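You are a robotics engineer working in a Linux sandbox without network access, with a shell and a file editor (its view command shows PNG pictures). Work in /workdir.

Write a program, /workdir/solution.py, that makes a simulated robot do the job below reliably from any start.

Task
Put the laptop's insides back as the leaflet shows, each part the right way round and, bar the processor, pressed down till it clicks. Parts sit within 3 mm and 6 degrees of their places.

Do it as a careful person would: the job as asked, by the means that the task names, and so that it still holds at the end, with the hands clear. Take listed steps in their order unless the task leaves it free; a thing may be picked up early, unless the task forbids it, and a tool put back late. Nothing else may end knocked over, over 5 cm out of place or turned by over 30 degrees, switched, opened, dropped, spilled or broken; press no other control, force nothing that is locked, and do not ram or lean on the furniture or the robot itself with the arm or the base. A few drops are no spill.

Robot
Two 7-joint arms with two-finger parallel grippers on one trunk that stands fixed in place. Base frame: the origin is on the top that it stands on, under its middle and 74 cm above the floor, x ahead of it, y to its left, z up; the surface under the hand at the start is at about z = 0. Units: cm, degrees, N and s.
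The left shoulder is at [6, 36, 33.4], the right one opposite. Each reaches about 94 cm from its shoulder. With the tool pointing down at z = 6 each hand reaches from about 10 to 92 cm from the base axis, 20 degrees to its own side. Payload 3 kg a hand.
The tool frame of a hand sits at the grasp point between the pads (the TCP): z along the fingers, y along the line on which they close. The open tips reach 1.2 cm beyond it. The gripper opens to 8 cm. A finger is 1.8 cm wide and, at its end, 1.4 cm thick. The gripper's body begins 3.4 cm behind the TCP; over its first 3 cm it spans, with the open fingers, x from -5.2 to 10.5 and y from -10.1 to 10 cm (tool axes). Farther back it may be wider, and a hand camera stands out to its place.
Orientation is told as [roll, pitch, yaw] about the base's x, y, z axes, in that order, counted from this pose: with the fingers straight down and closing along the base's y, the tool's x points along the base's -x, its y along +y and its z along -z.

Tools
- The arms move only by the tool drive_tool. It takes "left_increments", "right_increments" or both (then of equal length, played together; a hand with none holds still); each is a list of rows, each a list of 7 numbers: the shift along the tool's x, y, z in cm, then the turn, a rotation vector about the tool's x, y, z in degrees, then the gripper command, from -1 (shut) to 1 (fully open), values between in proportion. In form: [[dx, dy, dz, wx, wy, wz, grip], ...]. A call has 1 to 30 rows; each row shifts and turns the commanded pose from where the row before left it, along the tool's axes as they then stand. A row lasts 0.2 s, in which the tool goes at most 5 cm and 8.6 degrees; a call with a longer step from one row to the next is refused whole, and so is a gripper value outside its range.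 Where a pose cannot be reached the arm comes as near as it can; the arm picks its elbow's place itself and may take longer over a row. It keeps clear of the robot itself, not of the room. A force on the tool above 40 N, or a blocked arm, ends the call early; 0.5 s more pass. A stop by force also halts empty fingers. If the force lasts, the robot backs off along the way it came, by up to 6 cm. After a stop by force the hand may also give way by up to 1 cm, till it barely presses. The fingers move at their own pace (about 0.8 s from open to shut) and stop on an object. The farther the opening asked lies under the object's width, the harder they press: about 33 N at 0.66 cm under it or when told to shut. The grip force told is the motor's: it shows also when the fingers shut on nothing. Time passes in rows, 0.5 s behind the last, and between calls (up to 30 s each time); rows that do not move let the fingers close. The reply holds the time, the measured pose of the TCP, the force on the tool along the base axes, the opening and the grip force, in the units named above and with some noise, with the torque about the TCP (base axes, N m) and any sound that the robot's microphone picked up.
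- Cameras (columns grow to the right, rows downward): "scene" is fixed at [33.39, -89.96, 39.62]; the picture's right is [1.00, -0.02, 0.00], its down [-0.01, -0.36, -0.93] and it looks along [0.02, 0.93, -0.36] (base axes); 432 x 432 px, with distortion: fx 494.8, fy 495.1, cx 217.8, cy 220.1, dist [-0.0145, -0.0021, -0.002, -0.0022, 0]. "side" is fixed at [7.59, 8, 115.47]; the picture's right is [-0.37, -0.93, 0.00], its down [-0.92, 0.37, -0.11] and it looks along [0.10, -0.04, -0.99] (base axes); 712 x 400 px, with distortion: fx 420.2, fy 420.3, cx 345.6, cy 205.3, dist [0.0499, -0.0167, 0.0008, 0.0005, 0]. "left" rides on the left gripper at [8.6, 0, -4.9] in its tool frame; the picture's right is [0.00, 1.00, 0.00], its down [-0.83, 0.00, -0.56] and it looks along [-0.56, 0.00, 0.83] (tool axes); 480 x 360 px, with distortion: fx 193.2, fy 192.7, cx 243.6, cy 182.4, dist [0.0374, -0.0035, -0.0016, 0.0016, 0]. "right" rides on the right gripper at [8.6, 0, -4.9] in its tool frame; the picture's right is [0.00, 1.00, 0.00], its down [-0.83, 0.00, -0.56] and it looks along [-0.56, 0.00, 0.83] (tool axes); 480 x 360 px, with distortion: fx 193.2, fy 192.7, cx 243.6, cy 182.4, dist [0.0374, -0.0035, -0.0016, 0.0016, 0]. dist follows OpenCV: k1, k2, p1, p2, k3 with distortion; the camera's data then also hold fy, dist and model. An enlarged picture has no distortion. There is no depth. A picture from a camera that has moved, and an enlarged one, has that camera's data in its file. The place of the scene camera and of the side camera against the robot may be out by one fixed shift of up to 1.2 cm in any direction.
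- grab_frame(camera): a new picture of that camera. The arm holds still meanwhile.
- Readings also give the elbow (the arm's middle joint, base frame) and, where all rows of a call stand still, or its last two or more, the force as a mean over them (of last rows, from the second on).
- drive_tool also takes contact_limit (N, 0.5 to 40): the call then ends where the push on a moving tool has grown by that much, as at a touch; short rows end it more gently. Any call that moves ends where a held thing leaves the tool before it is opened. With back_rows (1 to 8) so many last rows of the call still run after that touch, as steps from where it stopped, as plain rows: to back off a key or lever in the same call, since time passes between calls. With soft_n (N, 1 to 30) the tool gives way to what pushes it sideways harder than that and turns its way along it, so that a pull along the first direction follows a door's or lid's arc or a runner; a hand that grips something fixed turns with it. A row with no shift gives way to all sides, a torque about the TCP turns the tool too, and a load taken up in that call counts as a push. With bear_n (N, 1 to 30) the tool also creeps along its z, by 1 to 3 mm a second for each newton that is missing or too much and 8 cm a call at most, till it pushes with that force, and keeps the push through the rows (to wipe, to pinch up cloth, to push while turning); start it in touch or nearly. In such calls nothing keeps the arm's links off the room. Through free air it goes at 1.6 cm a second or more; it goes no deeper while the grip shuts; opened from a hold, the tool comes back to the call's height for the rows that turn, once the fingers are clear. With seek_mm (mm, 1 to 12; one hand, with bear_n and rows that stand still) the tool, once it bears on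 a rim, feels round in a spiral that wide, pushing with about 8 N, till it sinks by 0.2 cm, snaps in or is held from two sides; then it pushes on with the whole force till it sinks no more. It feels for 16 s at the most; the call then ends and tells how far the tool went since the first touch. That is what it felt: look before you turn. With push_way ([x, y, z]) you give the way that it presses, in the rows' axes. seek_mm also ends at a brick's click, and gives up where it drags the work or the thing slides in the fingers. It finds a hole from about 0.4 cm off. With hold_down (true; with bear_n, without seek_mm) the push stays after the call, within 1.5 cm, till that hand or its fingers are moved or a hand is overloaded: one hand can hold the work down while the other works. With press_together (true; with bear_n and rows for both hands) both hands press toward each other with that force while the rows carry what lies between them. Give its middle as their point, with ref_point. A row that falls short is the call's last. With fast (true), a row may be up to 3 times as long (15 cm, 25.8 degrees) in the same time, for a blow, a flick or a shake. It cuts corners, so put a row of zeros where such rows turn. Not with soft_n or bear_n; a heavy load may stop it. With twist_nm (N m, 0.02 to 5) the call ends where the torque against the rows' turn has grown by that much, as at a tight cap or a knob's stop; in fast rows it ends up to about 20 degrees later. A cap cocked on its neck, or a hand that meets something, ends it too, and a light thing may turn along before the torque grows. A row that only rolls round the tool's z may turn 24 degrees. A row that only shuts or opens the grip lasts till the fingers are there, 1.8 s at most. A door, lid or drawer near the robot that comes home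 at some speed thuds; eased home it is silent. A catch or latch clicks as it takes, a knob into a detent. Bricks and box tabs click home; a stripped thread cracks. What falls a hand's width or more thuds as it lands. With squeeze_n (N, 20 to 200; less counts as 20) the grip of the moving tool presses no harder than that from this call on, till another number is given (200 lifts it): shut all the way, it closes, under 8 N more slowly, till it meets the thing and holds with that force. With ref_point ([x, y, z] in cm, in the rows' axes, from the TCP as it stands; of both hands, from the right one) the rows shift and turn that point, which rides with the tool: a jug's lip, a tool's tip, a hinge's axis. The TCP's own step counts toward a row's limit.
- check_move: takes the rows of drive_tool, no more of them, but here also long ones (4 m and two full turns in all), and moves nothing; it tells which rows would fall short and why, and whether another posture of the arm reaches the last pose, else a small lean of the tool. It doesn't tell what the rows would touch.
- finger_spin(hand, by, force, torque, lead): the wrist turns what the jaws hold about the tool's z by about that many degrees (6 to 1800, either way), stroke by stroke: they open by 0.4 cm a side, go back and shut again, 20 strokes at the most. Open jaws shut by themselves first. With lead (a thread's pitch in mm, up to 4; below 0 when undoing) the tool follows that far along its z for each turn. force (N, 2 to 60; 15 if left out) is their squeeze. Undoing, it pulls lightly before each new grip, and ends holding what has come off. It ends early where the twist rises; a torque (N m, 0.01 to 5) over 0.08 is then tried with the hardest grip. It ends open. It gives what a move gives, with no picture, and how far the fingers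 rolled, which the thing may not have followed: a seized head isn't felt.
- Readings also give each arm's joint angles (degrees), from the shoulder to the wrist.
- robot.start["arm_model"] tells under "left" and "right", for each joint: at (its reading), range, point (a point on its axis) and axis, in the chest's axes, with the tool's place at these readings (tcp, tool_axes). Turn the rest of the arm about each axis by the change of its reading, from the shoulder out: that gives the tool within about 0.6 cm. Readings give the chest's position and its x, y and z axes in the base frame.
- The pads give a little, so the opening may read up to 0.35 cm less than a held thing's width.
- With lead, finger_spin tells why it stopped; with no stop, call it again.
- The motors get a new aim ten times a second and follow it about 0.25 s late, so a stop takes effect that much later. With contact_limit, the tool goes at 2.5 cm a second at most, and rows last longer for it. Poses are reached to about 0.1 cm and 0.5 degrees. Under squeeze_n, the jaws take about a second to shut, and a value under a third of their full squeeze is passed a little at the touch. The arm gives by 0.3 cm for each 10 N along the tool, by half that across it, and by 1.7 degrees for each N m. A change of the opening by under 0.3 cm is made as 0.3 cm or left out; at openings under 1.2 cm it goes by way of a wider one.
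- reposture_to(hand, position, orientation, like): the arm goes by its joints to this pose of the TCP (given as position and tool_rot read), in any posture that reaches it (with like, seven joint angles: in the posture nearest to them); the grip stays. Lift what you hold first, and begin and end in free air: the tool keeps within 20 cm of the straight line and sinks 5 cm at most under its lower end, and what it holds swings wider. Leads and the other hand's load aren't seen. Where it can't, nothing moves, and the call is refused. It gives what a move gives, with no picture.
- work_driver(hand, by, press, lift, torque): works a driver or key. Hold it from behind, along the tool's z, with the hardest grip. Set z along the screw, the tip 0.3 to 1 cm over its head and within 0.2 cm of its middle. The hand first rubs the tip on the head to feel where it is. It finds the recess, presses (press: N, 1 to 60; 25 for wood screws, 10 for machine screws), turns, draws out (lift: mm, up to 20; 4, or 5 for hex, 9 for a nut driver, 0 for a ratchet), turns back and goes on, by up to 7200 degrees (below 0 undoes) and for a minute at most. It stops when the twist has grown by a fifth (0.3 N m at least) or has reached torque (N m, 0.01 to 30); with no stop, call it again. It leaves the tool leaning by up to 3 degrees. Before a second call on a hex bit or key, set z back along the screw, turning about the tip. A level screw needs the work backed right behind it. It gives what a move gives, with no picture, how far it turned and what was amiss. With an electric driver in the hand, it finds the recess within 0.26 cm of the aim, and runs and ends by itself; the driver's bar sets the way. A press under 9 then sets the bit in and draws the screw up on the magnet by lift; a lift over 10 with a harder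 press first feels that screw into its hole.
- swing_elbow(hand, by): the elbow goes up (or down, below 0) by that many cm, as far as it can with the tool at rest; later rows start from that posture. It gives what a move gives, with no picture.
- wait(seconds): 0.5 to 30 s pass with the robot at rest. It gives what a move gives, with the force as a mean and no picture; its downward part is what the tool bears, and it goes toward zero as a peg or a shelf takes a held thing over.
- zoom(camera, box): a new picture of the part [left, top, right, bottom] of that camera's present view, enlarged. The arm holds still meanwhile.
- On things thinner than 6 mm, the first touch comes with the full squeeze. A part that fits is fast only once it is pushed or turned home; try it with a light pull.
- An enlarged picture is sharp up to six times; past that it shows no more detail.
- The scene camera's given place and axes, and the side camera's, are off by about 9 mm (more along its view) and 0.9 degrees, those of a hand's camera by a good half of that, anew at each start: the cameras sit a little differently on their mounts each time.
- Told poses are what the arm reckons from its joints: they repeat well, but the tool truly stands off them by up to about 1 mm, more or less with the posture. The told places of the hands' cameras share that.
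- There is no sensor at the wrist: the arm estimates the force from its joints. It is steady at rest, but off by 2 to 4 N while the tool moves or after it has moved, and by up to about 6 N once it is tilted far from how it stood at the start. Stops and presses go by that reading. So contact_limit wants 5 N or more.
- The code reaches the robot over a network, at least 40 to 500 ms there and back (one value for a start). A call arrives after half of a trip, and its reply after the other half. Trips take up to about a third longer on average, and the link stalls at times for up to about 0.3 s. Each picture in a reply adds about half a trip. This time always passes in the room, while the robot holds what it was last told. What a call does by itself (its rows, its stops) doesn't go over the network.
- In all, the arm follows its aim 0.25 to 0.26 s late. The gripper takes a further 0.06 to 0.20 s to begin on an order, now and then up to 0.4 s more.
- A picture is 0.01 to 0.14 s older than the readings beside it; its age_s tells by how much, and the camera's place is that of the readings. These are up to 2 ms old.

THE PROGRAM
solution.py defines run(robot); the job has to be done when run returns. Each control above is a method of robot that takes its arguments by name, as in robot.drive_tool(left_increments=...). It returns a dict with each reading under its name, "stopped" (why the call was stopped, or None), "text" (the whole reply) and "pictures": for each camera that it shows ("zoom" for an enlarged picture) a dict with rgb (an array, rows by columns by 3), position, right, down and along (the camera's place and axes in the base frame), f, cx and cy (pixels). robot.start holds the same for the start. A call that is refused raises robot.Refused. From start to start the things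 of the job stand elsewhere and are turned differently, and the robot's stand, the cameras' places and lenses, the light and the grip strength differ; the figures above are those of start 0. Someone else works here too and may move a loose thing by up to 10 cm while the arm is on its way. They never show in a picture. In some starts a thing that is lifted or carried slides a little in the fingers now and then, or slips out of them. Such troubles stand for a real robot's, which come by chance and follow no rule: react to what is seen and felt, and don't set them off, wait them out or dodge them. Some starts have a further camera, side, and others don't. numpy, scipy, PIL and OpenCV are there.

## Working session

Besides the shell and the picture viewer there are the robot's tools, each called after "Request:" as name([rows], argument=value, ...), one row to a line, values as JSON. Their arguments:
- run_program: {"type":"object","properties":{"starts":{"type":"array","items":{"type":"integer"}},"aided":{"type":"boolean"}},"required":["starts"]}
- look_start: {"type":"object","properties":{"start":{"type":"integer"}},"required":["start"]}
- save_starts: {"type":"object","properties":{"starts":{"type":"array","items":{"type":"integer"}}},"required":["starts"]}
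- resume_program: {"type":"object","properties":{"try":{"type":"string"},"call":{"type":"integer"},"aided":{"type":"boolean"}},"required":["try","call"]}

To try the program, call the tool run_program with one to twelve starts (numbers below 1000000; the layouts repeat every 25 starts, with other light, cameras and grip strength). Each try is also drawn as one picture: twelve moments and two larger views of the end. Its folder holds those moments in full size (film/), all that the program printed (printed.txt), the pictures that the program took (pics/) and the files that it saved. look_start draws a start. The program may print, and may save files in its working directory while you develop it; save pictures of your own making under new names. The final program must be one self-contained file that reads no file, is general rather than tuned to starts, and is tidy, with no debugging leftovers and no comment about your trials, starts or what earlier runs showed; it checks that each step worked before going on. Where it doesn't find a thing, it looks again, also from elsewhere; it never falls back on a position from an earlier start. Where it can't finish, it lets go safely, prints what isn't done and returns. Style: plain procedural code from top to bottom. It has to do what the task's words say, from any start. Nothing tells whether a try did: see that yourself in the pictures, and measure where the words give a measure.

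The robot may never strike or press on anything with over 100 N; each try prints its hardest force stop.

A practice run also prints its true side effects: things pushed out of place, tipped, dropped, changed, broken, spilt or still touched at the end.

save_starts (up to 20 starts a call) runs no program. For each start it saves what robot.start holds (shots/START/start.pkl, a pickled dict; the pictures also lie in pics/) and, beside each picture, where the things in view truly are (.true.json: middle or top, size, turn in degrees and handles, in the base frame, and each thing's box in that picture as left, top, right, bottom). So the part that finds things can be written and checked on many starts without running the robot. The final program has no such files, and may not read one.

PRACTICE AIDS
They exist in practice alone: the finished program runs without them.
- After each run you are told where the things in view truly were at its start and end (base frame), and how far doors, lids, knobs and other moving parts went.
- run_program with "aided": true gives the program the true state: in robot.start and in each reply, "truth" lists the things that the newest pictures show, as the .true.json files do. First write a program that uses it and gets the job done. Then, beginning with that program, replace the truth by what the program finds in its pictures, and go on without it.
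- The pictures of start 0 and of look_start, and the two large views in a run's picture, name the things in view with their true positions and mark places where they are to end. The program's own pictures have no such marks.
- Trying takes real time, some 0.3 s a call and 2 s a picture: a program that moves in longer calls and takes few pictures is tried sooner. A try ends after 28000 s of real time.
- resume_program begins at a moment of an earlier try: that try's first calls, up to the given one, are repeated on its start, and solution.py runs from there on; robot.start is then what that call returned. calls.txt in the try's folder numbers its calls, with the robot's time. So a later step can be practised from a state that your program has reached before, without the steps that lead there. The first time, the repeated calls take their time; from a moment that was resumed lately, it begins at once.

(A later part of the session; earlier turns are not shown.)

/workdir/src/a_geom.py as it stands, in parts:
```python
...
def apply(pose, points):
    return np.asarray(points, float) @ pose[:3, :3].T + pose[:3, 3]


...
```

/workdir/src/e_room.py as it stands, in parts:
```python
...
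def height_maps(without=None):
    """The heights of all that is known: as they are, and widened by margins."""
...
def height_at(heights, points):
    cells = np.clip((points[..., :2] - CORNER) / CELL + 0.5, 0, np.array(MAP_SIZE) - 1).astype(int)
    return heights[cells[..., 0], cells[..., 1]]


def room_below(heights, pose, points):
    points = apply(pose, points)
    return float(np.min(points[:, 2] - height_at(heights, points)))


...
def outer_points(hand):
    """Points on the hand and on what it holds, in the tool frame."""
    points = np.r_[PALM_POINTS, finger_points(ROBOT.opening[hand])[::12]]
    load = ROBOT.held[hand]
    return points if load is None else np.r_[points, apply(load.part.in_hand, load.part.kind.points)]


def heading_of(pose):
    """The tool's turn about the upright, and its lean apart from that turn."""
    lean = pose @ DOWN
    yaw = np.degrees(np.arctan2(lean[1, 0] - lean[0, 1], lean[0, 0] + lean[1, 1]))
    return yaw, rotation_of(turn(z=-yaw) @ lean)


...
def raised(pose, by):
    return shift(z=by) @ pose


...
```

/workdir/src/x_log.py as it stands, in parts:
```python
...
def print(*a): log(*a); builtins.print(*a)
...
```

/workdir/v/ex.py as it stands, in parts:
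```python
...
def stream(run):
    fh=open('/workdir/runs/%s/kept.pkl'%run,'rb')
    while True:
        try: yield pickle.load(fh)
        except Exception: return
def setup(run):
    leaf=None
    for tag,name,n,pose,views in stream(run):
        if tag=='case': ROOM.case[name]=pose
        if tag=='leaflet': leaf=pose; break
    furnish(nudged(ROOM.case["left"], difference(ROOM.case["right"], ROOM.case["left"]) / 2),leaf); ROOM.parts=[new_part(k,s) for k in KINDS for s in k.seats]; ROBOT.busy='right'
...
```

Request:
run_program(starts=[102,104,112,116,117,124,110,118,122,123])

```text
start 102: the program ran to its end; ended at 1643 s after 1003 calls; force stops 3, the hardest at 40 N; side effects: none; picture: runs/032_start102/film.png
truly, at the start (base frame, cm): processor middle [42.4, -31.4, 1.0], turned 97.0 degrees; main board middle [46.9, 18.1, 1.7], turned 108.0 degrees; cooling fan middle [17.5, -25.0, 0.6], turned -175.0 degrees; hard drive middle [12.7, -6.2, 0.4], turned -62.0 degrees; flat battery middle [50.2, -40.8, 1.2], turned 92.0 degrees; speaker middle [38.9, -37.5, 1.4], turned -90.0 degrees; speaker middle [40.7, -46.5, 0.8], turned -100.0 degrees; lid hinge middle [14.8, -57.2, 0.6], turned -54.0 degrees; lid hinge middle [25.3, -56.8, 0.8], turned -152.0 degrees; power jack middle [19.4, -0.9, 0.6], turned -92.0 degrees; port board middle [40.3, -54.6, 1.3], turned -105.0 degrees; memory stick middle [24.6, -40.0, 1.0], turned -90.0 degrees; memory stick middle [24.6, -50.2, 1.0], turned -90.0 degrees; radio card middle [31.5, -43.6, 0.9], turned -95.0 degrees; coin cell middle [33.1, -55.2, 0.4], turned -83.0 degrees; heat sink middle [19.0, 28.7, 0.9], turned 11.0 degrees
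truly, at the end (base frame, cm): processor middle [42.8, -12.7, 2.4], turned -90.0 degrees; main board middle [41.2, -17.5, 2.5], turned -90.0 degrees; cooling fan middle [38.4, -3.8, 1.9], turned -90.0 degrees; hard drive middle [12.7, -6.2, 0.4], turned -62.0 degrees; flat battery middle [50.2, -40.8, 1.2], turned 92.0 degrees; speaker middle [38.9, -37.5, 1.4], turned -90.0 degrees; speaker middle [40.7, -46.5, 0.8], turned -100.0 degrees; lid hinge middle [14.8, -57.2, 0.6], turned -54.0 degrees; lid hinge middle [25.3, -56.8, 0.8], turned -152.0 degrees; power jack middle [19.4, -0.9, 0.6], turned -92.0 degrees; port board middle [40.3, -54.6, 1.3], turned -105.0 degrees; memory stick middle [24.6, -40.0, 1.0], turned -90.0 degrees; memory stick middle [24.6, -50.2, 1.0], turned -90.0 degrees; radio card middle [31.5, -43.6, 0.9], turned -95.0 degrees; coin cell middle [33.1, -55.2, 0.4], turned -83.0 degrees; heat sink middle [42.9, -8.6, 2.7], turned -91.0 degrees
Stopped: the heat sink is not in place; the last hitch was that it does not go home
Not done: heat sink, coin cell, radio card, memory stick, memory stick, lid hinge, lid hinge, port board, power jack, flat battery, hard drive, speaker, speaker

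start 104: the program ran to its end; ended at 1340 s after 966 calls; force stops 5, the hardest at 43 N; side effects: none; picture: runs/032_start104/film.png
truly, at the start (base frame, cm): processor middle [25.6, -20.7, 1.1], turned -116.0 degrees; main board middle [51.0, 31.4, 1.6], turned -96.0 degrees; cooling fan middle [21.2, -12.4, 1.1], turned 64.0 degrees; hard drive middle [22.2, 27.0, 1.0], turned 29.0 degrees; flat battery middle [52.7, -42.3, 1.0], turned -59.0 degrees; speaker middle [38.9, -27.5, 1.4], turned -90.0 degrees; speaker middle [38.8, -34.5, 0.8], turned -92.0 degrees; lid hinge middle [47.9, -29.9, 1.4], turned 10.0 degrees; lid hinge middle [32.3, -30.0, 1.3], turned -157.0 degrees; power jack middle [30.3, 17.8, 0.8], turned -32.0 degrees; port board middle [31.4, -41.5, 1.3], turned -90.0 degrees; memory stick middle [24.6, -30.0, 1.0], turned -90.0 degrees; memory stick middle [24.6, -40.2, 1.0], turned -90.0 degrees; radio card middle [31.4, -35.0, 1.0], turned -90.0 degrees; coin cell middle [35.9, -47.3, 0.4], turned -72.0 degrees; heat sink middle [14.7, 1.7, 0.9], turned 57.0 degrees
truly, at the end (base frame, cm): processor middle [42.7, -2.7, 2.3], turned -90.0 degrees; main board middle [41.2, -7.5, 2.4], turned -90.0 degrees; cooling fan middle [38.4, 6.2, 1.9], turned -90.0 degrees; hard drive middle [30.1, 2.1, 1.8], turned -90.0 degrees; flat battery middle [30.1, -10.5, 1.8], turned -90.0 degrees; speaker middle [29.6, 8.3, 1.9], turned -90.0 degrees; speaker middle [29.6, -20.3, 1.9], turned -90.0 degrees; lid hinge middle [45.8, 6.6, 2.0], turned 90.0 degrees; lid hinge middle [45.8, -19.2, 2.0], turned -90.0 degrees; power jack middle [42.0, -20.6, 2.0], turned -90.0 degrees; port board middle [37.2, -20.0,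 1.9], turned -91.0 degrees; memory stick middle [38.4, -12.1, 2.3], turned -90.0 degrees; memory stick middle [44.0, -12.1, 2.3], turned -90.0 degrees; radio card middle [37.7, -1.5, 2.3], turned -90.0 degrees; coin cell middle [37.6, -6.3, 2.3], turned -142.0 degrees; heat sink middle [42.8, 1.5, 2.5], turned -91.0 degrees
All parts are in place.

start 112: the program ran to its end; ended at 750 s after 530 calls; force stops 19, the hardest at 44 N; side effects: none; picture: runs/032_start112/film.png
truly, at the start (base frame, cm): processor middle [29.9, -13.5, 1.1], turned 58.0 degrees; main board middle [46.7, 28.3, 2.2], turned 96.0 degrees; cooling fan middle [26.4, 39.9, 1.4], turned -158.0 degrees; hard drive middle [40.1, 54.5, 0.4], turned -30.0 degrees; flat battery middle [53.8, -21.8, 1.0], turned -174.0 degrees; speaker middle [38.9, -17.5, 1.4], turned -90.0 degrees; speaker middle [39.2, -22.8, 1.4], turned -90.0 degrees; lid hinge middle [15.2, -11.6, 0.6], turned -23.0 degrees; lid hinge middle [16.2, -5.4, 0.6], turned 21.0 degrees; power jack middle [35.7, 39.3, 0.8], turned -109.0 degrees; port board middle [38.1, -29.5, 1.3], turned -112.0 degrees; memory stick middle [24.6, -20.0, 1.0], turned -90.0 degrees; memory stick middle [24.6, -28.6, 1.0], turned -88.0 degrees; radio card middle [31.4, -25.0, 1.0], turned -90.0 degrees; coin cell middle [25.5, -36.8, 0.4], turned -90.0 degrees; heat sink middle [18.1, 12.5, 1.2], turned -38.0 degrees
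truly, at the end (base frame, cm): processor middle [29.3, -15.1, 1.1], turned 54.0 degrees; main board middle [46.6, 28.3, 2.2], turned 96.0 degrees; cooling fan middle [26.4, 39.9, 1.4], turned -158.0 degrees; hard drive middle [40.1, 54.5, 0.4], turned -30.0 degrees; flat battery middle [53.8, -21.8, 1.0], turned -174.0 degrees; speaker middle [38.9, -17.5, 1.4], turned -90.0 degrees; speaker middle [39.2, -22.8, 1.4], turned -90.0 degrees; lid hinge middle [15.2, -11.6, 0.6], turned -23.0 degrees; lid hinge middle [16.2, -5.4, 0.6], turned 21.0 degrees; power jack middle [35.7, 39.3, 0.8], turned -109.0 degrees; port board middle [38.1, -29.5, 1.3], turned -112.0 degrees; memory stick middle [24.6, -20.0, 1.0], turned -90.0 degrees; memory stick middle [24.6, -28.6, 1.0], turned -88.0 degrees; radio card middle [31.4, -25.0, 1.0], turned -90.0 degrees; coin cell middle [25.5, -36.8, 0.4], turned -90.0 degrees; heat sink middle [18.1, 12.5, 1.2], turned -38.0 degrees
Stopped: the main board is not in place; the last hitch was that the main board did not come up: stopped in row 4 (right hand): the force on the tool passed its limit at 40 N (the readings are from after the stop); the commanded pose is now the measured one
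Not done: main board, processor, cooling fan, heat sink, coin cell, radio card, memory stick, memory stick, lid hinge, lid hinge, port board, power jack, flat battery, hard drive, speaker, speaker

start 116: the program ran to its end; ended at 2997 s after 1444 calls; force stops 6, the hardest at 40 N; side effects: none; picture: runs/032_start116/film.png
truly, at the start (base frame, cm): processor middle [41.6, -30.8, 1.0], turned -103.0 degrees; main board middle [39.2, 28.0, 1.4], turned 110.0 degrees; cooling fan middle [19.0, -2.4, 0.6], turned 61.0 degrees; hard drive middle [23.0, 14.8, 1.1], turned 172.0 degrees; flat battery middle [51.8, -51.8, 1.1], turned -2.0 degrees; speaker middle [38.9, -37.5, 1.4], turned -90.0 degrees; speaker middle [38.5, -41.1, 0.8], turned -92.0 degrees; lid hinge middle [51.3, -26.4, 0.6], turned 73.0 degrees; lid hinge middle [15.3, -60.8, 0.6], turned -104.0 degrees; power jack middle [13.2, 22.4, 0.6], turned 62.0 degrees; port board middle [31.4, -51.5, 1.3], turned -90.0 degrees; memory stick middle [24.6, -40.0, 1.0], turned -90.0 degrees; memory stick middle [36.8, -50.0, 0.8], turned -88.0 degrees; radio card middle [31.4, -45.0, 1.0], turned -90.0 degrees; coin cell middle [29.3, -56.1, 0.4], turned -111.0 degrees; heat sink middle [17.9, -11.5, 1.2], turned -18.0 degrees
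truly, at the end (base frame, cm): processor middle [40.4, -30.9, 1.1], turned -112.0 degrees; main board middle [39.2, 28.0, 1.4], turned 110.0 degrees; cooling fan middle [19.0, -2.4, 0.6], turned 61.0 degrees; hard drive middle [23.0, 14.8, 1.1], turned 172.0 degrees; flat battery middle [51.8, -51.8, 1.1], turned -2.0 degrees; speaker middle [38.9, -37.5, 1.4], turned -90.0 degrees; speaker middle [38.5, -41.1, 0.8], turned -92.0 degrees; lid hinge middle [51.3, -26.4, 0.6], turned 73.0 degrees; lid hinge middle [15.3, -60.8, 0.6], turned -104.0 degrees; power jack middle [13.2, 22.4, 0.6], turned 62.0 degrees; port board middle [31.4, -51.5, 1.3], turned -90.0 degrees; memory stick middle [24.6, -40.0, 1.0], turned -90.0 degrees; memory stick middle [36.8, -50.0, 0.8], turned -88.0 degrees; radio card middle [31.4, -45.0, 1.0], turned -90.0 degrees; coin cell middle [29.3, -56.1, 0.4], turned -111.0 degrees; heat sink middle [17.9, -11.5, 1.2], turned -18.0 degrees
Stopped: the processor does not come out from under the case
Not done: main board, processor, cooling fan, heat sink, coin cell, radio card, memory stick, memory stick, lid hinge, lid hinge, port board, power jack, flat battery, hard drive, speaker, speaker

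start 117: the program ran to its end; ended at 1205 s after 886 calls; force stops 3, the hardest at 40 N; side effects: none; picture: runs/032_start117/film.png
truly, at the start (base frame, cm): processor middle [24.7, -25.2, 1.1], turned -156.0 degrees; main board middle [48.0, 26.7, 1.3], turned -170.0 degrees; cooling fan middle [12.7, -17.2, 0.6], turned -72.0 degrees; hard drive middle [16.6, 5.0, 0.4], turned 114.0 degrees; flat battery middle [40.3, -59.9, 0.9], turned -98.0 degrees; speaker middle [40.3, -39.1, 1.0], turned -84.0 degrees; speaker middle [40.6, -44.3, 0.8], turned -91.0 degrees; lid hinge middle [49.6, -54.6, 0.8], turned 88.0 degrees; lid hinge middle [49.5, -32.5, 0.6], turned -106.0 degrees; power jack middle [57.6, 9.4, 0.6], turned 75.0 degrees; port board middle [37.8, -49.0, 1.3], turned -84.0 degrees; memory stick middle [24.6, -40.0, 1.0], turned -90.0 degrees; memory stick middle [24.6, -50.2, 1.0], turned -90.0 degrees; radio card middle [31.4, -45.0, 1.0], turned -90.0 degrees; coin cell middle [27.9, -56.7, 0.4], turned -105.0 degrees; heat sink middle [22.5, 21.5, 1.1], turned -164.0 degrees
truly, at the end (base frame, cm): processor middle [42.8, -12.6, 2.3], turned -90.0 degrees; main board middle [41.2, -17.5, 2.4], turned -90.0 degrees; cooling fan middle [38.4, -3.8, 1.9], turned -90.0 degrees; hard drive middle [30.1, -7.9, 1.8], turned -90.0 degrees; flat battery middle [30.1, -20.5, 1.9], turned -90.0 degrees; speaker middle [29.6, -1.7, 1.9], turned 90.0 degrees; speaker middle [29.6, -30.3, 1.9], turned -90.0 degrees; lid hinge middle [45.8, -3.4, 2.0], turned -90.0 degrees; lid hinge middle [45.8, -29.2, 2.0], turned -90.0 degrees; power jack middle [42.0, -30.6, 2.0], turned -90.0 degrees; port board middle [37.2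, -30.0, 1.9], turned -90.0 degrees; memory stick middle [38.5, -22.1, 2.3], turned -90.0 degrees; memory stick middle [44.1, -22.1, 2.3], turned -90.0 degrees; radio card middle [37.6, -11.5, 2.3], turned -90.0 degrees; coin cell middle [37.6, -16.3, 2.3], turned 35.0 degrees; heat sink middle [42.8, -8.5, 2.5], turned -90.0 degrees
All parts are in place.

start 124: the program ran to its end; ended at 1387 s after 1029 calls; force stops 2, the hardest at 40 N; side effects: none; picture: runs/032_start124/film.png
truly, at the start (base frame, cm): processor middle [31.0, -32.7, 1.1], turned 77.0 degrees; main board middle [48.6, 25.3, 1.4], turned 89.0 degrees; cooling fan middle [30.7, 7.8, 1.1], turned 83.0 degrees; hard drive middle [19.1, 22.9, 0.5], turned 165.0 degrees; flat battery middle [47.1, -52.1, 1.2], turned -20.0 degrees; speaker middle [38.9, -37.5, 1.4], turned -90.0 degrees; speaker middle [39.6, -41.1, 1.1], turned -98.0 degrees; lid hinge middle [8.9, -46.9, 0.6], turned 102.0 degrees; lid hinge middle [16.7, -47.5, 0.6], turned 35.0 degrees; power jack middle [58.1, 11.3, 0.6], turned -49.0 degrees; port board middle [31.4, -51.5, 1.3], turned -90.0 degrees; memory stick middle [24.6, -40.0, 1.0], turned -90.0 degrees; memory stick middle [24.6, -50.2, 1.0], turned -90.0 degrees; radio card middle [31.3, -44.2, 1.0], turned -90.0 degrees; coin cell middle [34.6, -56.5, 0.4], turned -113.0 degrees; heat sink middle [22.9, -8.5, 0.9], turned 93.0 degrees
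truly, at the end (base frame, cm): processor middle [42.8, -12.7, 2.3], turned -90.0 degrees; main board middle [41.2, -17.5, 2.4], turned -90.0 degrees; cooling fan middle [38.4, -3.8, 1.9], turned -90.0 degrees; hard drive middle [30.1, -7.9, 1.8], turned -90.0 degrees; flat battery middle [30.1, -20.5, 1.8], turned -90.0 degrees; speaker middle [29.6, -1.7, 1.9], turned 90.0 degrees; speaker middle [29.6, -30.3, 1.9], turned 90.0 degrees; lid hinge middle [45.8, -3.4, 2.0], turned 91.0 degrees; lid hinge middle [45.8, -29.2, 2.0], turned 90.0 degrees; power jack middle [42.0, -30.6, 2.0], turned -90.0 degrees; port board middle [37.2, -30.0, 1.9], turned -90.0 degrees; memory stick middle [44.1, -22.1, 2.3], turned -90.0 degrees; memory stick middle [38.5, -22.1, 2.3], turned -90.0 degrees; radio card middle [37.7, -11.5, 2.3], turned -90.0 degrees; coin cell middle [37.6, -16.3, 2.3], turned 87.0 degrees; heat sink middle [42.7, -8.5, 2.5], turned -90.0 degrees
All parts are in place.

start 110: the program ran to its end; ended at 5597 s after 3901 calls; force stops 0; side effects: none; picture: runs/032_start110/film.png
truly, at the start (base frame, cm): processor middle [18.0, -5.1, 0.2], turned 148.0 degrees; main board middle [47.8, 42.8, 1.5], turned 11.0 degrees; cooling fan middle [15.6, 19.6, 0.6], turned 45.0 degrees; hard drive middle [30.8, 35.1, 1.0], turned 103.0 degrees; flat battery middle [52.6, -29.2, 1.0], turned -74.0 degrees; speaker middle [39.3, -19.1, 1.1], turned -84.0 degrees; speaker middle [40.4, -22.7, 1.4], turned -91.0 degrees; lid hinge middle [3.0, -12.5, 0.6], turned 122.0 degrees; lid hinge middle [28.8, -14.7, 1.2], turned 81.0 degrees; power jack middle [31.3, 22.4, 0.9], turned 82.0 degrees; port board middle [31.4, -31.5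, 1.3], turned -90.0 degrees; memory stick middle [24.6, -20.0, 1.0], turned -90.0 degrees; memory stick middle [24.6, -30.2, 1.0], turned -90.0 degrees; radio card middle [31.5, -23.9, 1.0], turned -92.0 degrees; coin cell middle [39.6, -36.0, 0.4], turned -105.0 degrees; heat sink middle [18.0, 6.7, 1.2], turned 8.0 degrees
truly, at the end (base frame, cm): processor middle [42.8, 7.3, 2.3], turned -90.0 degrees; main board middle [41.1, 2.5, 2.4], turned -90.0 degrees; cooling fan middle [38.4, 16.2, 1.9], turned -90.0 degrees; hard drive middle [30.8, 35.1, 1.0], turned 103.0 degrees; flat battery middle [52.6, -29.2, 1.0], turned -74.0 degrees; speaker middle [39.3, -19.1, 1.1], turned -84.0 degrees; speaker middle [40.4, -22.7, 1.4], turned -91.0 degrees; lid hinge middle [45.8, -9.2, 2.0], turned -90.0 degrees; lid hinge middle [45.8, 16.6, 2.0], turned -90.0 degrees; power jack middle [47.0, 44.0, 0.8], turned -180.0 degrees; port board middle [37.2, -10.0, 1.9], turned -91.0 degrees; memory stick middle [44.0, -2.1, 2.3], turned -90.0 degrees; memory stick middle [38.4, -2.1, 2.3], turned -90.0 degrees; radio card middle [37.7, 8.5, 2.3], turned -90.0 degrees; coin cell middle [37.6, 3.7, 2.3], turned 9.0 degrees; heat sink middle [42.7, 11.5, 2.5], turned -89.0 degrees
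Stopped: the power jack is not in place; the last hitch was that the power jack was not found
Not done: power jack, flat battery, hard drive, speaker, speaker

start 118: the program ran to its end; ended at 433 s after 363 calls; force stops 0; side effects: none; picture: runs/032_start118/film.png
truly, at the start (base frame, cm): processor middle [28.5, -24.4, 0.9], turned 5.0 degrees; main board middle [50.4, 27.2, 1.7], turned 170.0 degrees; cooling fan middle [30.4, 21.9, 1.1], turned -107.0 degrees; hard drive middle [14.1, 0.1, 0.4], turned 24.0 degrees; flat battery middle [9.7, -16.6, 0.5], turned -82.0 degrees; speaker middle [38.9, -27.5, 1.4], turned -90.0 degrees; speaker middle [38.9, -32.7, 1.4], turned -90.0 degrees; lid hinge middle [64.5, -28.4, 0.6], turned 18.0 degrees; lid hinge middle [26.3, -51.6, 0.6], turned -156.0 degrees; power jack middle [15.9, 12.0, 0.6], turned 161.0 degrees; port board middle [31.4, -41.5, 1.3], turned -90.0 degrees; memory stick middle [24.6, -30.0, 1.0], turned -90.0 degrees; memory stick middle [24.6, -40.2, 1.0], turned -90.0 degrees; radio card middle [31.4, -34.7, 1.0], turned -86.0 degrees; coin cell middle [39.1, -38.9, 1.0], turned -90.0 degrees; heat sink middle [40.8, 42.9, 0.9], turned 161.0 degrees
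truly, at the end (base frame, cm): processor middle [28.5, -24.4, 0.9], turned 5.0 degrees; main board middle [50.4, 27.2, 1.7], turned 170.0 degrees; cooling fan middle [30.4, 21.9, 1.1], turned -107.0 degrees; hard drive middle [14.1, 0.1, 0.4], turned 24.0 degrees; flat battery middle [9.7, -16.6, 0.5], turned -82.0 degrees; speaker middle [38.9, -27.5, 1.4], turned -90.0 degrees; speaker middle [38.9, -32.7, 1.4], turned -90.0 degrees; lid hinge middle [64.5, -28.4, 0.6], turned 18.0 degrees; lid hinge middle [26.3, -51.6, 0.6], turned -156.0 degrees; power jack middle [15.9, 12.0, 0.6], turned 161.0 degrees; port board middle [31.4, -41.5, 1.3], turned -90.0 degrees; memory stick middle [24.6, -30.0, 1.0], turned -90.0 degrees; memory stick middle [24.6, -40.2, 1.0], turned -90.0 degrees; radio card middle [31.4, -34.7, 1.0], turned -86.0 degrees; coin cell middle [39.1, -38.9, 1.0], turned -90.0 degrees; heat sink middle [40.8, 42.9, 0.9], turned 161.0 degrees
CRASH

start 122: the program ran to its end; ended at 59 s after 57 calls; force stops 0; side effects: none; picture: runs/032_start122/film.png
truly, at the start (base frame, cm): processor middle [19.5, -11.6, 0.2], turned 2.0 degrees; main board middle [51.6, 20.1, 1.6], turned -128.0 degrees; cooling fan middle [9.7, -8.9, 0.6], turned 63.0 degrees; hard drive middle [29.3, 19.1, 1.1], turned 30.0 degrees; flat battery middle [52.9, -54.3, 0.6], turned -149.0 degrees; speaker middle [39.3, -37.5, 1.4], turned -92.0 degrees; speaker middle [40.5, -44.2, 0.8], turned -90.0 degrees; lid hinge middle [55.7, -41.1, 0.6], turned 119.0 degrees; lid hinge middle [28.6, -40.8, 0.8], turned 111.0 degrees; power jack middle [51.8, -7.2, 0.6], turned 162.0 degrees; port board middle [31.8, -51.5, 1.3], turned -86.0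 degrees; memory stick middle [24.6, -40.0, 1.0], turned -90.0 degrees; memory stick middle [24.6, -50.2, 1.0], turned -90.0 degrees; radio card middle [31.4, -45.0, 1.0], turned -90.0 degrees; coin cell middle [27.6, -56.5, 0.4], turned -111.0 degrees; heat sink middle [13.0, 18.9, 0.9], turned 138.0 degrees
truly, at the end (base frame, cm): processor middle [19.5, -11.6, 0.2], turned 2.0 degrees; main board middle [51.6, 20.1, 1.6], turned -128.0 degrees; cooling fan middle [9.7, -8.9, 0.6], turned 63.0 degrees; hard drive middle [29.3, 19.1, 1.1], turned 30.0 degrees; flat battery middle [52.9, -54.3, 0.6], turned -149.0 degrees; speaker middle [39.3, -37.5, 1.4], turned -92.0 degrees; speaker middle [40.5, -44.2, 0.8], turned -90.0 degrees; lid hinge middle [55.7, -41.1, 0.6], turned 119.0 degrees; lid hinge middle [28.6, -40.8, 0.8], turned 111.0 degrees; power jack middle [51.8, -7.2, 0.6], turned 162.0 degrees; port board middle [31.8, -51.5, 1.3], turned -86.0 degrees; memory stick middle [24.6, -40.0, 1.0], turned -90.0 degrees; memory stick middle [24.6, -50.2, 1.0], turned -90.0 degrees; radio card middle [31.4, -45.0, 1.0], turned -90.0 degrees; coin cell middle [27.6, -56.5, 0.4], turned -111.0 degrees; heat sink middle [13.0, 18.9, 0.9], turned 138.0 degrees
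Stopped: the left camera does not see the case clearly
Not done: main board, processor, cooling fan, heat sink, coin cell, radio card, memory stick, memory stick, lid hinge, lid hinge, port board, power jack, flat battery, hard drive, speaker, speaker

start 123: the program ran to its end; ended at 5247 s after 4996 calls; force stops 2, the hardest at 40 N; side effects: none; picture: runs/032_start123/film.png
truly, at the start (base frame, cm): processor middle [50.0, -42.2, 0.9], turned -73.0 degrees; main board middle [53.3, 16.0, 1.5], turned -126.0 degrees; cooling fan middle [10.4, -9.9, 0.6], turned 26.0 degrees; hard drive middle [12.2, -22.3, 0.4], turned 79.0 degrees; flat battery middle [14.3, -60.1, 0.5], turned -1.0 degrees; speaker middle [38.9, -37.5, 1.4], turned -90.0 degrees; speaker middle [38.1, -41.2, 1.0], turned -90.0 degrees; lid hinge middle [50.8, -55.6, 0.8], turned 119.0 degrees; lid hinge middle [12.6, -47.9, 0.6], turned -52.0 degrees; power jack middle [51.8, -11.7, 0.6], turned 42.0 degrees; port board middle [33.3, -51.6, 1.3], turned -96.0 degrees; memory stick middle [24.6, -40.0, 1.0], turned -90.0 degrees; memory stick middle [24.6, -50.2, 1.0], turned -90.0 degrees; radio card middle [31.4, -45.0, 1.0], turned -90.0 degrees; coin cell middle [37.1, -57.5, 0.4], turned -81.0 degrees; heat sink middle [23.2, 33.7, 0.9], turned -42.0 degrees
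truly, at the end (base frame, cm): processor middle [42.7, -12.6, 2.3], turned -90.0 degrees; main board middle [41.2, -17.5, 2.4], turned -90.0 degrees; cooling fan middle [38.4, -3.8, 1.9], turned -90.0 degrees; hard drive middle [12.2, -22.3, 0.4], turned 79.0 degrees; flat battery middle [14.3, -60.1, 0.5], turned -1.0 degrees; speaker middle [38.9, -37.5, 1.4], turned -90.0 degrees; speaker middle [38.1, -41.2, 1.0], turned -90.0 degrees; lid hinge middle [45.8, -29.2, 2.0], turned 90.0 degrees; lid hinge middle [45.8, -3.4, 2.0], turned 90.0 degrees; power jack middle [38.6, -21.9, 3.2], turned -134.0 degrees; port board middle [37.2, -30.0, 1.9], turned -90.0 degrees; memory stick middle [44.1, -22.1, 2.3], turned -90.0 degrees; memory stick middle [38.5, -22.1, 2.3], turned -90.0 degrees; radio card middle [37.6, -11.5, 2.3], turned -90.0 degrees; coin cell middle [37.6, -16.3, 2.3], turned -119.0 degrees; heat sink middle [42.7, -8.5, 2.5], turned -90.0 degrees
Stopped: the power jack is not in place; the last hitch was that the power jack was not found
Stopped: the right hand cannot get into free air
Not done: power jack, flat battery, hard drive, speaker, speaker
```

```bash
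cd /workdir; tail -25 runs/032_start118/log.txt | cut -c1-200; echo; cat runs/032_start122/log.txt | cut -c1-200; echo; grep -v "^      [a-z]" runs/032_start102/log.txt | cut -c1-330 | head -90
```

```text
  File "solution.py", line 1840, in free_processor
    caught = is_found_caught(part, views)
  File "solution.py", line 1831, in is_found_caught
    part.pose, views = sunken_pose(views, ROOM.frame[:3, 3], (14.5, 19.5), 0.1), []
                       ~~~~~~~~~~~^^^^^^^^^^^^^^^^^^^^^^^^^^^^^^^^^^^^^^^^^^^^^
  File "solution.py", line 1995, in <lambda>
    globals()[name]=lambda *a,**k: g(f,*a,**k)
                                   ~^^^^^^^^^^
  File "solution.py", line 2064, in _
    p=f(v,m,r,c); log('  sunken',at(),len(v),cc(p))
  File "solution.py", line 1701, in sunken_pose
    die, card = traces(views, points, cell)
                ~~~~~~^^^^^^^^^^^^^^^^^^^^^
  File "solution.py", line 1693, in traces
    glint = np.mean(square - np.where(mean > 0, 0.7, 0.97) * mean ** 2, axis=-1)
    return mean(axis=axis, dtype=dtype, out=out, **kwargs)
    rcount = _count_reduce_items(arr, axis, keepdims=keepdims, where=where)
    items *= arr.shape[mu.normalize_axis_index(ax, arr.ndim)]
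                       ~~~~~~~~~~~~~~~~~~~~~~~^^^^^^^^^^^^^^
numpy.exceptions.AxisError: axis -1 is out of bounds for array of dimension 0

end [363 433s] cpu 55

calib [29 22s] right [ 36.44 -16.05   0.  ] yaw -90 tilt 0 [0.94 0.96 0.96]
   TROUBLE [55 48s] the left camera does not see the case clearly
Stopped: the left camera does not see the case clearly
Not done: main board, processor, cooling fan, heat sink, coin cell, radio card, memory stick, memory stick, lid hinge, lid hinge, port board, power jack, flat battery, hard drive, speaker, speaker
end [57 59s] cpu 11

calib [29 26s] right [ 36.45 -15.97   0.  ] yaw -90 tilt 0 [1.17 1.23 1.26]
calib [55 56s] left [ 36.45 -16.07  -0.  ] yaw -90 tilt 0 [1.04 1.03 1.01]
leaflet [63 72s] [ 0.78 18.21] yaw 90 0.4954923737830048
   recognise [119 127s] 18 views cpu 34 
   recognise [127 167s] 2 views cpu 2 [ 42.48 -31.32   0.85] yaw 96 tilt 1
  examine [127 167s] processor right False False False 
  sunken [127 167s] 24 [15.3  5.9] yaw 102
  sunken [136 177s] 3 [15.3  6. ] yaw 96
  stroke [136 177s] right step [ 0.69 -0.4 ] tip [17.14  4.9   1.24] yaw 90 pitch 8 cost 1.6
   touch [136 177s] right [ 41.35 -32.99   2.47] yaw 90 tilt 8
   touched [140 186s] [-0.01 -0.08  0.05] [0.8, 1.2, 0.6]
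     [17.05  4.89  2.49][ 0 -2 13] [17.04  4.91  2.47][ 0 -2 27] [17.04  4.91  2.48][ 2 -1 23] [17.05  4.9   2.48][-9  7 23] [17.08  4.89  2.47][-18   8  25] [17.14  4.82  2.48][-16  12  24] [17.28  4.77  2.47][-18  10  24] [17.37  4.72  2.46][-19  10  28] [17.55  4.6   2.48][-17  11  24] [17.63  4.54  2.45][-19  10  27] [17.73 
   stroked [161 250s] [ 0.54 -0.31]
  sunken [170 257s] 3 [15.64  5.74] yaw 99
  stroke [170 257s] right step [ 0.48 -0.13] tip [17.18  5.54  1.24] yaw 90 pitch 8 cost 1.3
   touch [170 257s] right [ 41.99 -33.03   2.47] yaw 90 tilt 8
   touched [174 266s] [0.03 0.01 0.14] [0.4, 1.0, -0.1]
     [17.01  5.57  2.57][ 0 -3 13] [17.04  5.58  2.54][-1 -2 22] [17.04  5.58  2.54][ 0  1 25] [17.05  5.57  2.54][-9  3 24] [17.13  5.55  2.48][-19   5  24] [17.15  5.54  2.48][-20   7  24] [17.25  5.51  2.49][-20   7  24] [17.36  5.47  2.48][-22   6  28] [17.48  5.44  2.48][-21   6  25] [17.53  5.43  2.49][-8  0 27] [17.52  5.
   stroked [192 315s] [ 0.43 -0.11]
  sunken [201 322s] 3 [15.96  5.63] yaw 99
  stroke [201 322s] right step [0.8 0. ] tip [17.11  5.63  1.24] yaw 90 pitch 8 cost 1.3
   touch [201 322s] right [ 42.07 -32.96   2.47] yaw 90 tilt 8
   touched [205 331s] [0.06 0.04 0.16] [0.7, 0.9, 0.0]
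     [16.9   5.68  2.6 ][ 0 -2 13] [16.9   5.68  2.58][ 0 -2 23] [16.89  5.66  2.58][ 1  0 28] [16.9   5.66  2.58][-7  0 25] [16.92  5.66  2.58][-19   1  24] [16.94  5.66  2.57][-21   0  28] [17.07  5.69  2.55][-21   0  25] [17.19  5.69  2.56][-21  -1  29] [17.35  5.69  2.58][-21   0  25] [17.53  5.68  2.59][-20   2  23] [17.63 
   stroked [227 403s] [0.69 0.  ]
  sunken [236 410s] 3 [16.65  5.73] yaw 96
  stroke [236 410s] right step [0.77 0.21] tip [17.09  5.63  1.24] yaw 90 pitch 8 cost 1.3
   touch [236 410s] right [ 42.07 -32.94   2.47] yaw 90 tilt 8
   touched [240 418s] [0.07 0.02 0.13] [0.3, 0.0, 0.4]
     [16.9   5.7   2.57][ 1 -3 14] [16.9   5.7   2.55][ 1 -3 23] [16.9   5.69  2.55][ 0 -1 25] [16.92  5.7   2.56][-11  -2  26] [16.96  5.71  2.56][-21  -6  27] [16.99  5.71  2.57][-20  -6  27] [17.19  5.77  2.57][-21  -4  26] [17.33  5.79  2.55][-21  -6  27] [17.49  5.87  2.58][-18  -5  24] [17.64  5.92  2.6 ][-21  -4  26] [17.
   stroked [260 478s] [0.67 0.18]
  sunken [269 485s] 3 [17.38  5.91] yaw 96
  stroke [269 485s] right step [0.57 0.57] tip [17.32  5.11  1.24] yaw 90 pitch 8 cost 1.5
   touch [269 485s] right [ 41.55 -33.17   2.47] yaw 90 tilt 8
   touched [273 494s] [-0.    0.05  0.11] [0.3, 1.2, 1.1]
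     STOPPED [282 519s] wait stopped (right hand): the force on the tool passed its limit at 40 N (the readings are from after the stop); the commanded pose is now the measured on
     [17.1   5.1   2.55][ 0 -3 13] [17.1   5.1   2.53][ 0 -3 23] [17.08  5.1   2.53][ 1  0 28] [17.09  5.12  2.53][-7 -7 27] [17.11  5.14  2.53][-14 -13  29] [17.12  5.18  2.52][-15 -15  27] [17.33  5.42  2.58][-17 -12  26] [17.6   5.8   2.65][-2 -3  9] [17.65  5.87  2.63][-1  0  5] [17.62  5.72  2.69][-1  1 -1]
   stroked [287 533s] [0.53 0.53]
  sunken [296 541s] 3 [18.05  6.29] yaw 96
MAIN BOARD [296 541s]
  examine [302 547s] main board right True [46.95 18.23  1.67] yaw 108 tilt 0 ev 0.54 
  plan [302 547s] main board right SEAT w 2.97 [-0.44  1.23  1.31] pitch 0 depth 1.01 drop 0.00 spread 0.9 cost 1.1
   hold [311 560s] w 2.94 [ 0.02 -0.    0.03] [ 0.13  0.3  -0.13] 0.37
   hold [314 567s] w 2.94 [ 0.01 -0.03  0.  ] [-0.09 -0.39  0.1 ] 0.42
   seat [-0.02 -0.01 -0.01  0.02 -0.01 -0.02]
   release [319 574s] [ 0.   -0.09  0.12  0.04 -0.03  0.08] [-0.7, 0.7, 1.0]
   recognise [327 582s] 2 views cpu 1 [ 41.21 -17.49   1.57] yaw -90 tilt 0
  examine [327 582s] main board right True [ 41.2  -17.49   2.45] yaw -90 tilt 1 ev 0.47 [ 0.02 -0.03  0.06  0.07 -0.4  -0.09]
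   touch [327 582s] right [ 42.41 -17.02   4.07] yaw -0 tilt 0
   touched [331 590s] [-0.03  0.01  0.22] [-1.1, 0.4, 1.5]
   bear [332 591s] 12 {'soft_n': 3} [ 0.02  0.01 -0.03] [-3.5, -0.7, 11.5]
     HEARD [333 592s] drive_tool heard: snap
     STOPPED [333 592s] drive_tool stopped in row 2 (right hand): the force on the tool passed its limit at 40 N (the readings are from after the stop); the commanded pose is now the me
   bear [333 592s] 20 {'soft_n': 3} [-0.03 -0.03 -0.1 ] [0.2, 0.7, 0.7]
PROCESSOR [334 594s]
  examine [340 599s] processor right True [ 42.75 -34.     0.78] yaw 97 tilt 15 ev 0.51 
  plan [340 599s] processor right SEAT w 3.50 [0.  0.  0.3] pitch 12 depth 0.16 drop 0.13 spread 0.9 cost 1.9
   hold [349 612s] w 3.40 [-0.04  0.   -0.06] [ 0.15  1.7  -0.08] 0.62
     STOPPED [351 614s] drive_tool stopped in row 8 (right hand): the held thing left the tool; the commanded pose is now the measured one
   TROUBLE [351 614s] the right hand did not get to [ 43. -13.   7.]: stopped in row 8 (right hand): the held thing left the tool; the commanded pose is now the measured one
     STOPPED [355 620s] drive_tool stopped in row 5 (right hand): the force on the tool passed its limit at 40 N (the readings are from after the stop); the commanded pose is now the me
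   release [355 620s] [   1.48  -16.52   -0.86    3.43   21.89 -171.33] [-0.1, 0.7, 0.8]
   recognise [363 629s] 2 views cpu 1 [ 43.18 -28.84   1.47] yaw -56 tilt 20
  examine [363 629s] processor right True [ 43.13 -28.77   1.66] yaw -56 tilt 17 ev 0.65 
  plan [363 629s] processor right SEAT w 3.50 [1.2 0.  0.3] pitch -12 depth 0.16 drop 0.16 spread 0.9 cost 2.8
   TROUBLE [370 641s] the processor was not gripped as planned
   recognise [377 646s] 2 views cpu 0 [ 43.1  -28.69   1.47] yaw 124 tilt 9
  examine [377 646s] processor right True [ 43.12 -28.66   1.67] yaw 124 tilt 9 ev 0.73 
  plan [377 646s] processor right SEAT w 3.50 [0.  1.2 0.3] pitch -12 depth 0.16 drop 0.04 spread 0.7 cost 3.2
   hold [386 659s] w 3.40 [-0.05 -0.07 -0.05] [-0.11 -0.17 -0.31] 0.47
     STOPPED [388 665s] drive_tool stopped in row 24 (right hand): the held thing left the tool; the commanded pose is now the measured one
   TROUBLE [388 665s] the right hand did not get to [ 44. -13.   7.]: stopped in row 24 (right hand): the held thing left the tool; the commanded pose is now the measured one
   release [392 674s] [   1.79  -11.44    0.04   -9.55   -6.52 -145.31] [1.7, -0.4, 0.3]
   recognise [400 686s] 2 views cpu 1 None
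  examine [400 686s] processor right False False False 
   recognise [403 691s] 1 views cpu 1 
  examine [409 699s] processor right True [ 42.41 -19.07   2.68] yaw -21 tilt 13 ev 0.65 
  plan [409 699s] processor right SEAT w 3.50 [0.  0.  0.3] pitch 0 depth 0.16 drop 0.16 spread 0.9 cost 1.6
   hold [418 710s] w 3.40 [ 0.01 -0.04  0.01] [ 0.17  0.16 -0.19] 0.58
   hold [421 713s] w 3.40 [-0.03  0.03 -0.05] [ 0.17 -0.04  0.08] 0.64
   seat [-0.05  0.1   0.02 -0.01  0.01  0.05]
   release [426 718s] [-0.03  0.03  0.1  -0.09 -0.05 -0.05] [-0.3, 0.5, 0.3]
  examine [434 726s] processor right True [ 42.72 -12.58   2.22] yaw -90 tilt 2 ev 0.64 [-0.11  0.03 -0.01 -2.32  0.2  -0.09]
COOLING FAN [434 726s]
  examine [440 732s] cooling fan right True [ 17.5  -24.98   0.55] yaw -175 tilt 0 ev 0.50 
  plan [440 732s] cooling fan left SEAT w 5.60 [-1.2  0.   1.1] pitch -12 depth 1.06 drop 0.00 spread 0.9 cost 3.0
   hold [451 756s] w 5.50 [ 0.02  0.05 -0.  ] [ 0.01  0.06 -0.04] 0.52
   hold [454 760s] w 5.50 [-0.04 -0.01 -0.03] [-0.15  0.21  0.01] 0.49
   seat [ 0.   -0.04  0.01 -0.01  0.01 -0.05]
     STOPPED [460 774s] drive_tool stopped in row 6 (left hand): it sank and bears again, or is held from two sides; the commanded pose is now the measured one
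```

```bash
cd /workdir; awk '/HEAT SINK/{c++} c>=1' runs/032_start102/log.txt | cut -c1-170 | head -50; head -30 runs/032_start118/log.txt | cut -c1-200 | grep -v "^      [a-z]"
```

```text
HEAT SINK [475 792s]
  examine [481 799s] heat sink left True [19.26 28.68  0.76] yaw 12 tilt 7 ev 0.53 
  plan [481 799s] heat sink right SEAT w 2.55 [0.   0.   1.12] pitch 0 depth 0.73 drop 0.00 spread 0.9 cost 2.4
   hold [493 819s] w 2.52 [-0.03 -0.04 -0.02] [-0.01 -0.61  0.25] 0.35
   hold [496 823s] w 2.52 [-0.06  0.03 -0.14] [-0.12  1.32 -0.15] 0.49
   seat [-0.07  0.08 -0.   -0.01 -0.01 -0.04]
     HEARD [502 846s] drive_tool heard: pop
   bear [502 846s] 7 {'seek_mm': 2} [-0.03 -0.07 -0.65] [1.1, 0.6, 5.0]
   release [502 846s] [-0.02 -0.04  0.38 -0.47 -0.36  1.62] [1.1, 0.6, 5.0]
  examine [510 854s] heat sink right True [42.66 -8.59  2.66] yaw -89 tilt 3 ev 0.53 [-0.1  -0.01  0.38 -1.25 -2.32  1.22]
  plan [510 854s] heat sink right SEAT w 2.55 [0.   0.   1.12] pitch 0 depth 0.73 drop 0.00 spread 0.9 cost 0.1
   hold [519 866s] w 2.52 [ 0.02  0.04 -0.  ] [-0.16  0.63  0.  ] 0.47
   hold [522 867s] w 2.52 [ 0.03 -0.    0.02] [-0.06  0.01  0.11] 0.46
   seat [-0.11  0.14  0.04 -0.01  0.01 -0.01]
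   release [527 874s] [ 0.01 -0.03  0.27 -0.14  0.12 -0.15] [-0.6, -0.3, 1.2]
  examine [535 881s] heat sink right True [42.77 -8.56  2.64] yaw -90 tilt 3 ev 0.53 [-0.07  0.03  0.44 -2.46 -0.91 -0.01]
  plan [535 881s] heat sink right SEAT w 2.55 [0.   0.   1.12] pitch 12 depth 0.73 drop 0.00 spread 0.9 cost 0.6
   hold [544 894s] w 2.52 [-0.   -0.02  0.01] [0.08 0.14 0.  ] 0.40
   hold [547 896s] w 2.52 [ 0.01 -0.01  0.01] [ 0.06 -0.19 -0.01] 0.40
   seat [-0.12 -0.04  0.03 -0.03  0.01  0.1 ]
   bear [553 920s] 7 {'seek_mm': 2} [ 0.07  0.03 -0.07] [-2.8, 1.1, 7.9]
   release [553 920s] [ 0.1   0.07  0.25  0.23 -0.21 -0.56] [-2.8, 1.1, 7.9]
   recognise [561 930s] 2 views cpu 0 [ 42.82 -12.65   2.85] yaw -91 tilt 2
  examine [561 930s] heat sink right True [42.9  -8.62  2.57] yaw -91 tilt 3 ev 0.56 [-0.01 -0.03  0.41 -2.96 -0.48 -0.9 ]
  plan [561 930s] heat sink right SEAT w 2.55 [ 0.   -0.5   1.12] pitch -12 depth 0.40 drop 0.00 spread 0.9 cost 0.9
   hold [570 943s] w 2.52 [0.01 0.02 0.02] [-0.29  0.28  0.23] 0.48
   hold [573 945s] w 2.52 [-0.01 -0.02  0.  ] [0.05 0.16 0.2 ] 0.51
   seat [ 0.11 -0.03  0.04 -0.02 -0.01  0.02]
   bear [579 968s] 7 {'seek_mm': 2} [-0.22  0.06 -0.08] [0.3, 1.0, 3.9]
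   release [579 968s] [-0.21  0.06  0.28 -0.2  -0.38 -0.27] [0.3, 1.0, 3.9]
  examine [587 976s] heat sink right True [42.71 -8.67  2.68] yaw -89 tilt 3 ev 0.53 [-0.07 -0.08  0.41 -1.45 -2.2   0.91]
  plan [587 976s] heat sink right SEAT w 2.55 [ 0.   -0.5   1.12] pitch 12 depth 0.40 drop 0.00 spread 0.9 cost 0.9
   hold [596 991s] w 2.54 [ 0.01 -0.02  0.02] [-0.12 -0.7   0.42] 0.47
   hold [599 992s] w 2.54 [-0.02 -0.02 -0.04] [ 0.39 -0.41  0.08] 0.47
   seat [-0.17 -0.03  0.03 -0.02  0.01 -0.13]
   bear [605 1016s] 7 {'seek_mm': 2} [-0.1   0.05 -0.1 ] [-1.5, 0.1, 5.3]
   release [605 1016s] [-0.05  0.06  0.26  0.16  0.16  1.44] [-1.5, 0.1, 5.3]
   recognise [613 1027s] 2 views cpu 0 [ 42.75 -12.61   2.84] yaw -89 tilt 2
  examine [613 1027s] heat sink right True [42.65 -8.58  2.66] yaw -88 tilt 2 ev 0.56 [-0.08  0.01  0.41 -1.78 -0.51  1.67]
  plan [613 1027s] heat sink right SEAT w 1.44 [-8.88 -0.22  0.4 ] pitch 0 depth 0.39 drop 0.00 spread 0.9 cost 0.7
   hold [622 1040s] w 1.41 [0.01 0.03 0.01] [-0.07 -0.05  0.08] 0.49
   hold [625 1041s] w 1.41 [ 0.01  0.01 -0.01] [-0.05  0.11  0.  ] 0.48
   seat [-0.04  0.1   0.    0.    0.   -0.05]
   release [630 1048s] [-0.1   0.04  0.16 -0.25 -0.06 -0.11] [-0.7, 0.5, 0.5]
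  examine [638 1055s] heat sink right True [42.75 -8.57  2.62] yaw -90 tilt 2 ev 0.56 [-0.09  0.02  0.41 -2.33 -0.37  0.07]
  plan [638 1055s] heat sink right SEAT w 2.55 [0.   0.   1.12] pitch 24 depth 0.73 drop 0.00 spread 0.9 cost 1.1
   hold [647 1067s] w 2.52 [-0.   -0.01  0.  ] [-0.03  0.41 -0.01] 0.45
   hold [650 1069s] w 2.52 [0.01 0.04 0.01] [-0.11 -0.04  0.02] 0.36
   seat [-0.07  0.05  0.02 -0.    0.01 -0.06]
   bear [656 1093s] 7 {'seek_mm': 2} [-0.1   0.05 -0.05] [2.5, -2.6, 6.4]
calib [29 27s] right [36.45 -6.05  0.  ] yaw -90 tilt 0 [1.06 1.12 1.17]
calib [55 59s] left [36.38 -5.98 -0.  ] yaw -90 tilt 0 [0.98 1.02 1.07]
leaflet [63 76s] [-0.8  18.33] yaw 90 0.5117218036619645
     stretch [63 76s] right [-7.8, 17.1, 25.8, 108.6, -16.8, 83.3, -14.0]
   TROUBLE [64 78s] the right hand cannot get into free air
     stretch [64 78s] right [-7.9, 17.1, 25.7, 108.8, -16.8, 83.3, -14.0]
   TROUBLE [65 79s] the right hand cannot get into free air
     stretch [65 79s] right [-7.9, 17.1, 25.7, 108.8, -16.8, 83.3, -14.0]
   TROUBLE [66 81s] the right hand cannot get into free air
     stretch [66 81s] right [-7.9, 17.1, 25.7, 108.8, -16.8, 83.3, -14.0]
   TROUBLE [67 82s] the right hand cannot get into free air
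     stretch [67 82s] right [-7.9, 17.1, 25.7, 108.8, -16.8, 83.3, -14.0]
   TROUBLE [68 83s] the right hand cannot get into free air
     stretch [68 83s] right [-7.9, 17.1, 25.7, 108.8, -16.8, 83.3, -14.0]
   TROUBLE [69 84s] the right hand cannot get into free air
     stretch [69 84s] right [-7.9, 17.1, 25.7, 108.8, -16.8, 83.3, -14.0]
   TROUBLE [70 85s] the right hand cannot get into free air
     stretch [70 85s] right [-7.9, 17.1, 25.7, 108.8, -16.8, 83.3, -14.0]
   TROUBLE [71 86s] the right hand cannot get into free air
     stretch [71 86s] right [-7.9, 17.1, 25.7, 108.8, -16.8, 83.3, -14.0]
   TROUBLE [72 88s] the right hand cannot get into free air
     stretch [72 88s] right [-7.9, 17.1, 25.7, 108.8, -16.8, 83.3, -14.0]
   TROUBLE [73 89s] the right hand cannot get into free air
     stretch [73 89s] right [-7.9, 17.1, 25.7, 108.8, -16.8, 83.3, -14.0]
   TROUBLE [74 90s] the right hand cannot get into free air
     stretch [74 90s] right [-7.9, 17.1, 25.7, 108.8, -16.8, 83.3, -14.0]
   TROUBLE [75 91s] the right hand cannot get into free air
     stretch [75 91s] right [-7.9, 17.1, 25.7, 108.8, -16.8, 83.3, -14.0]
   TROUBLE [76 92s] the right hand cannot get into free air
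     stretch [76 92s] right [-7.9, 17.1, 25.7, 108.8, -16.8, 83.3, -14.0]
```

```bash
cd /workdir; export OMP_NUM_THREADS=1 OPENBLAS_NUM_THREADS=1; grep -h "heard" runs/03*/log.txt runs/028*/log.txt | sed -E 's/.*heard: //' | sort | uniq -c; grep -l "heard: pop" runs/*/log.txt; cat > /tmp/s1.py <<'E'
exec(open('/workdir/v/ex.py').read().split("if __name__")[0])
run='032_start118'; setup(run)
for tag,name,n,pose,views in stream(run):
    if tag=='leaflet': break
T=views[-1]['tool']; print(T[:3,3],heading_of(T),views[-1]['hand'],views[0]['hand'])
m=height_maps(); P=apply(T,outer_points('right')); r=P[:,2]-height_at(m.wide,P); print(r.min(),P[r.argmin()],(P[:,2]-height_at(m.plain,P)).min())
for z in (2,5,10,15,20): print(z,room_below(m.wide,raised(T,z),outer_points('right')))
E
python3 /tmp/s1.py; sed -n 60,66p runs/032_start118/calls.txt | cut -c1-200
```

```text
      3 pop
    140 snap
      2 thud
runs/032_start102/log.txt
runs/032_start117/log.txt
runs/032_start124/log.txt
[ 56.63 -25.31  24.51] (np.float64(38.7), array([-0. , 28.1,  0. ])) right left
-106.32493698225836 [ 71.5  -17.32  43.68] 12.89326251282607
2 -104.32493698225836
5 -101.32493698225836
10 -96.32493698225836
15 -91.32493698225836
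20 -86.32493698225836
60 73.0 s drive_tool
61 73.2 s check_move
62 76.2 s drive_tool
63 76.5 s zoom
64 78.3 s swing_elbow
65 79.4 s swing_elbow
66 80.6 s swing_elbow
```

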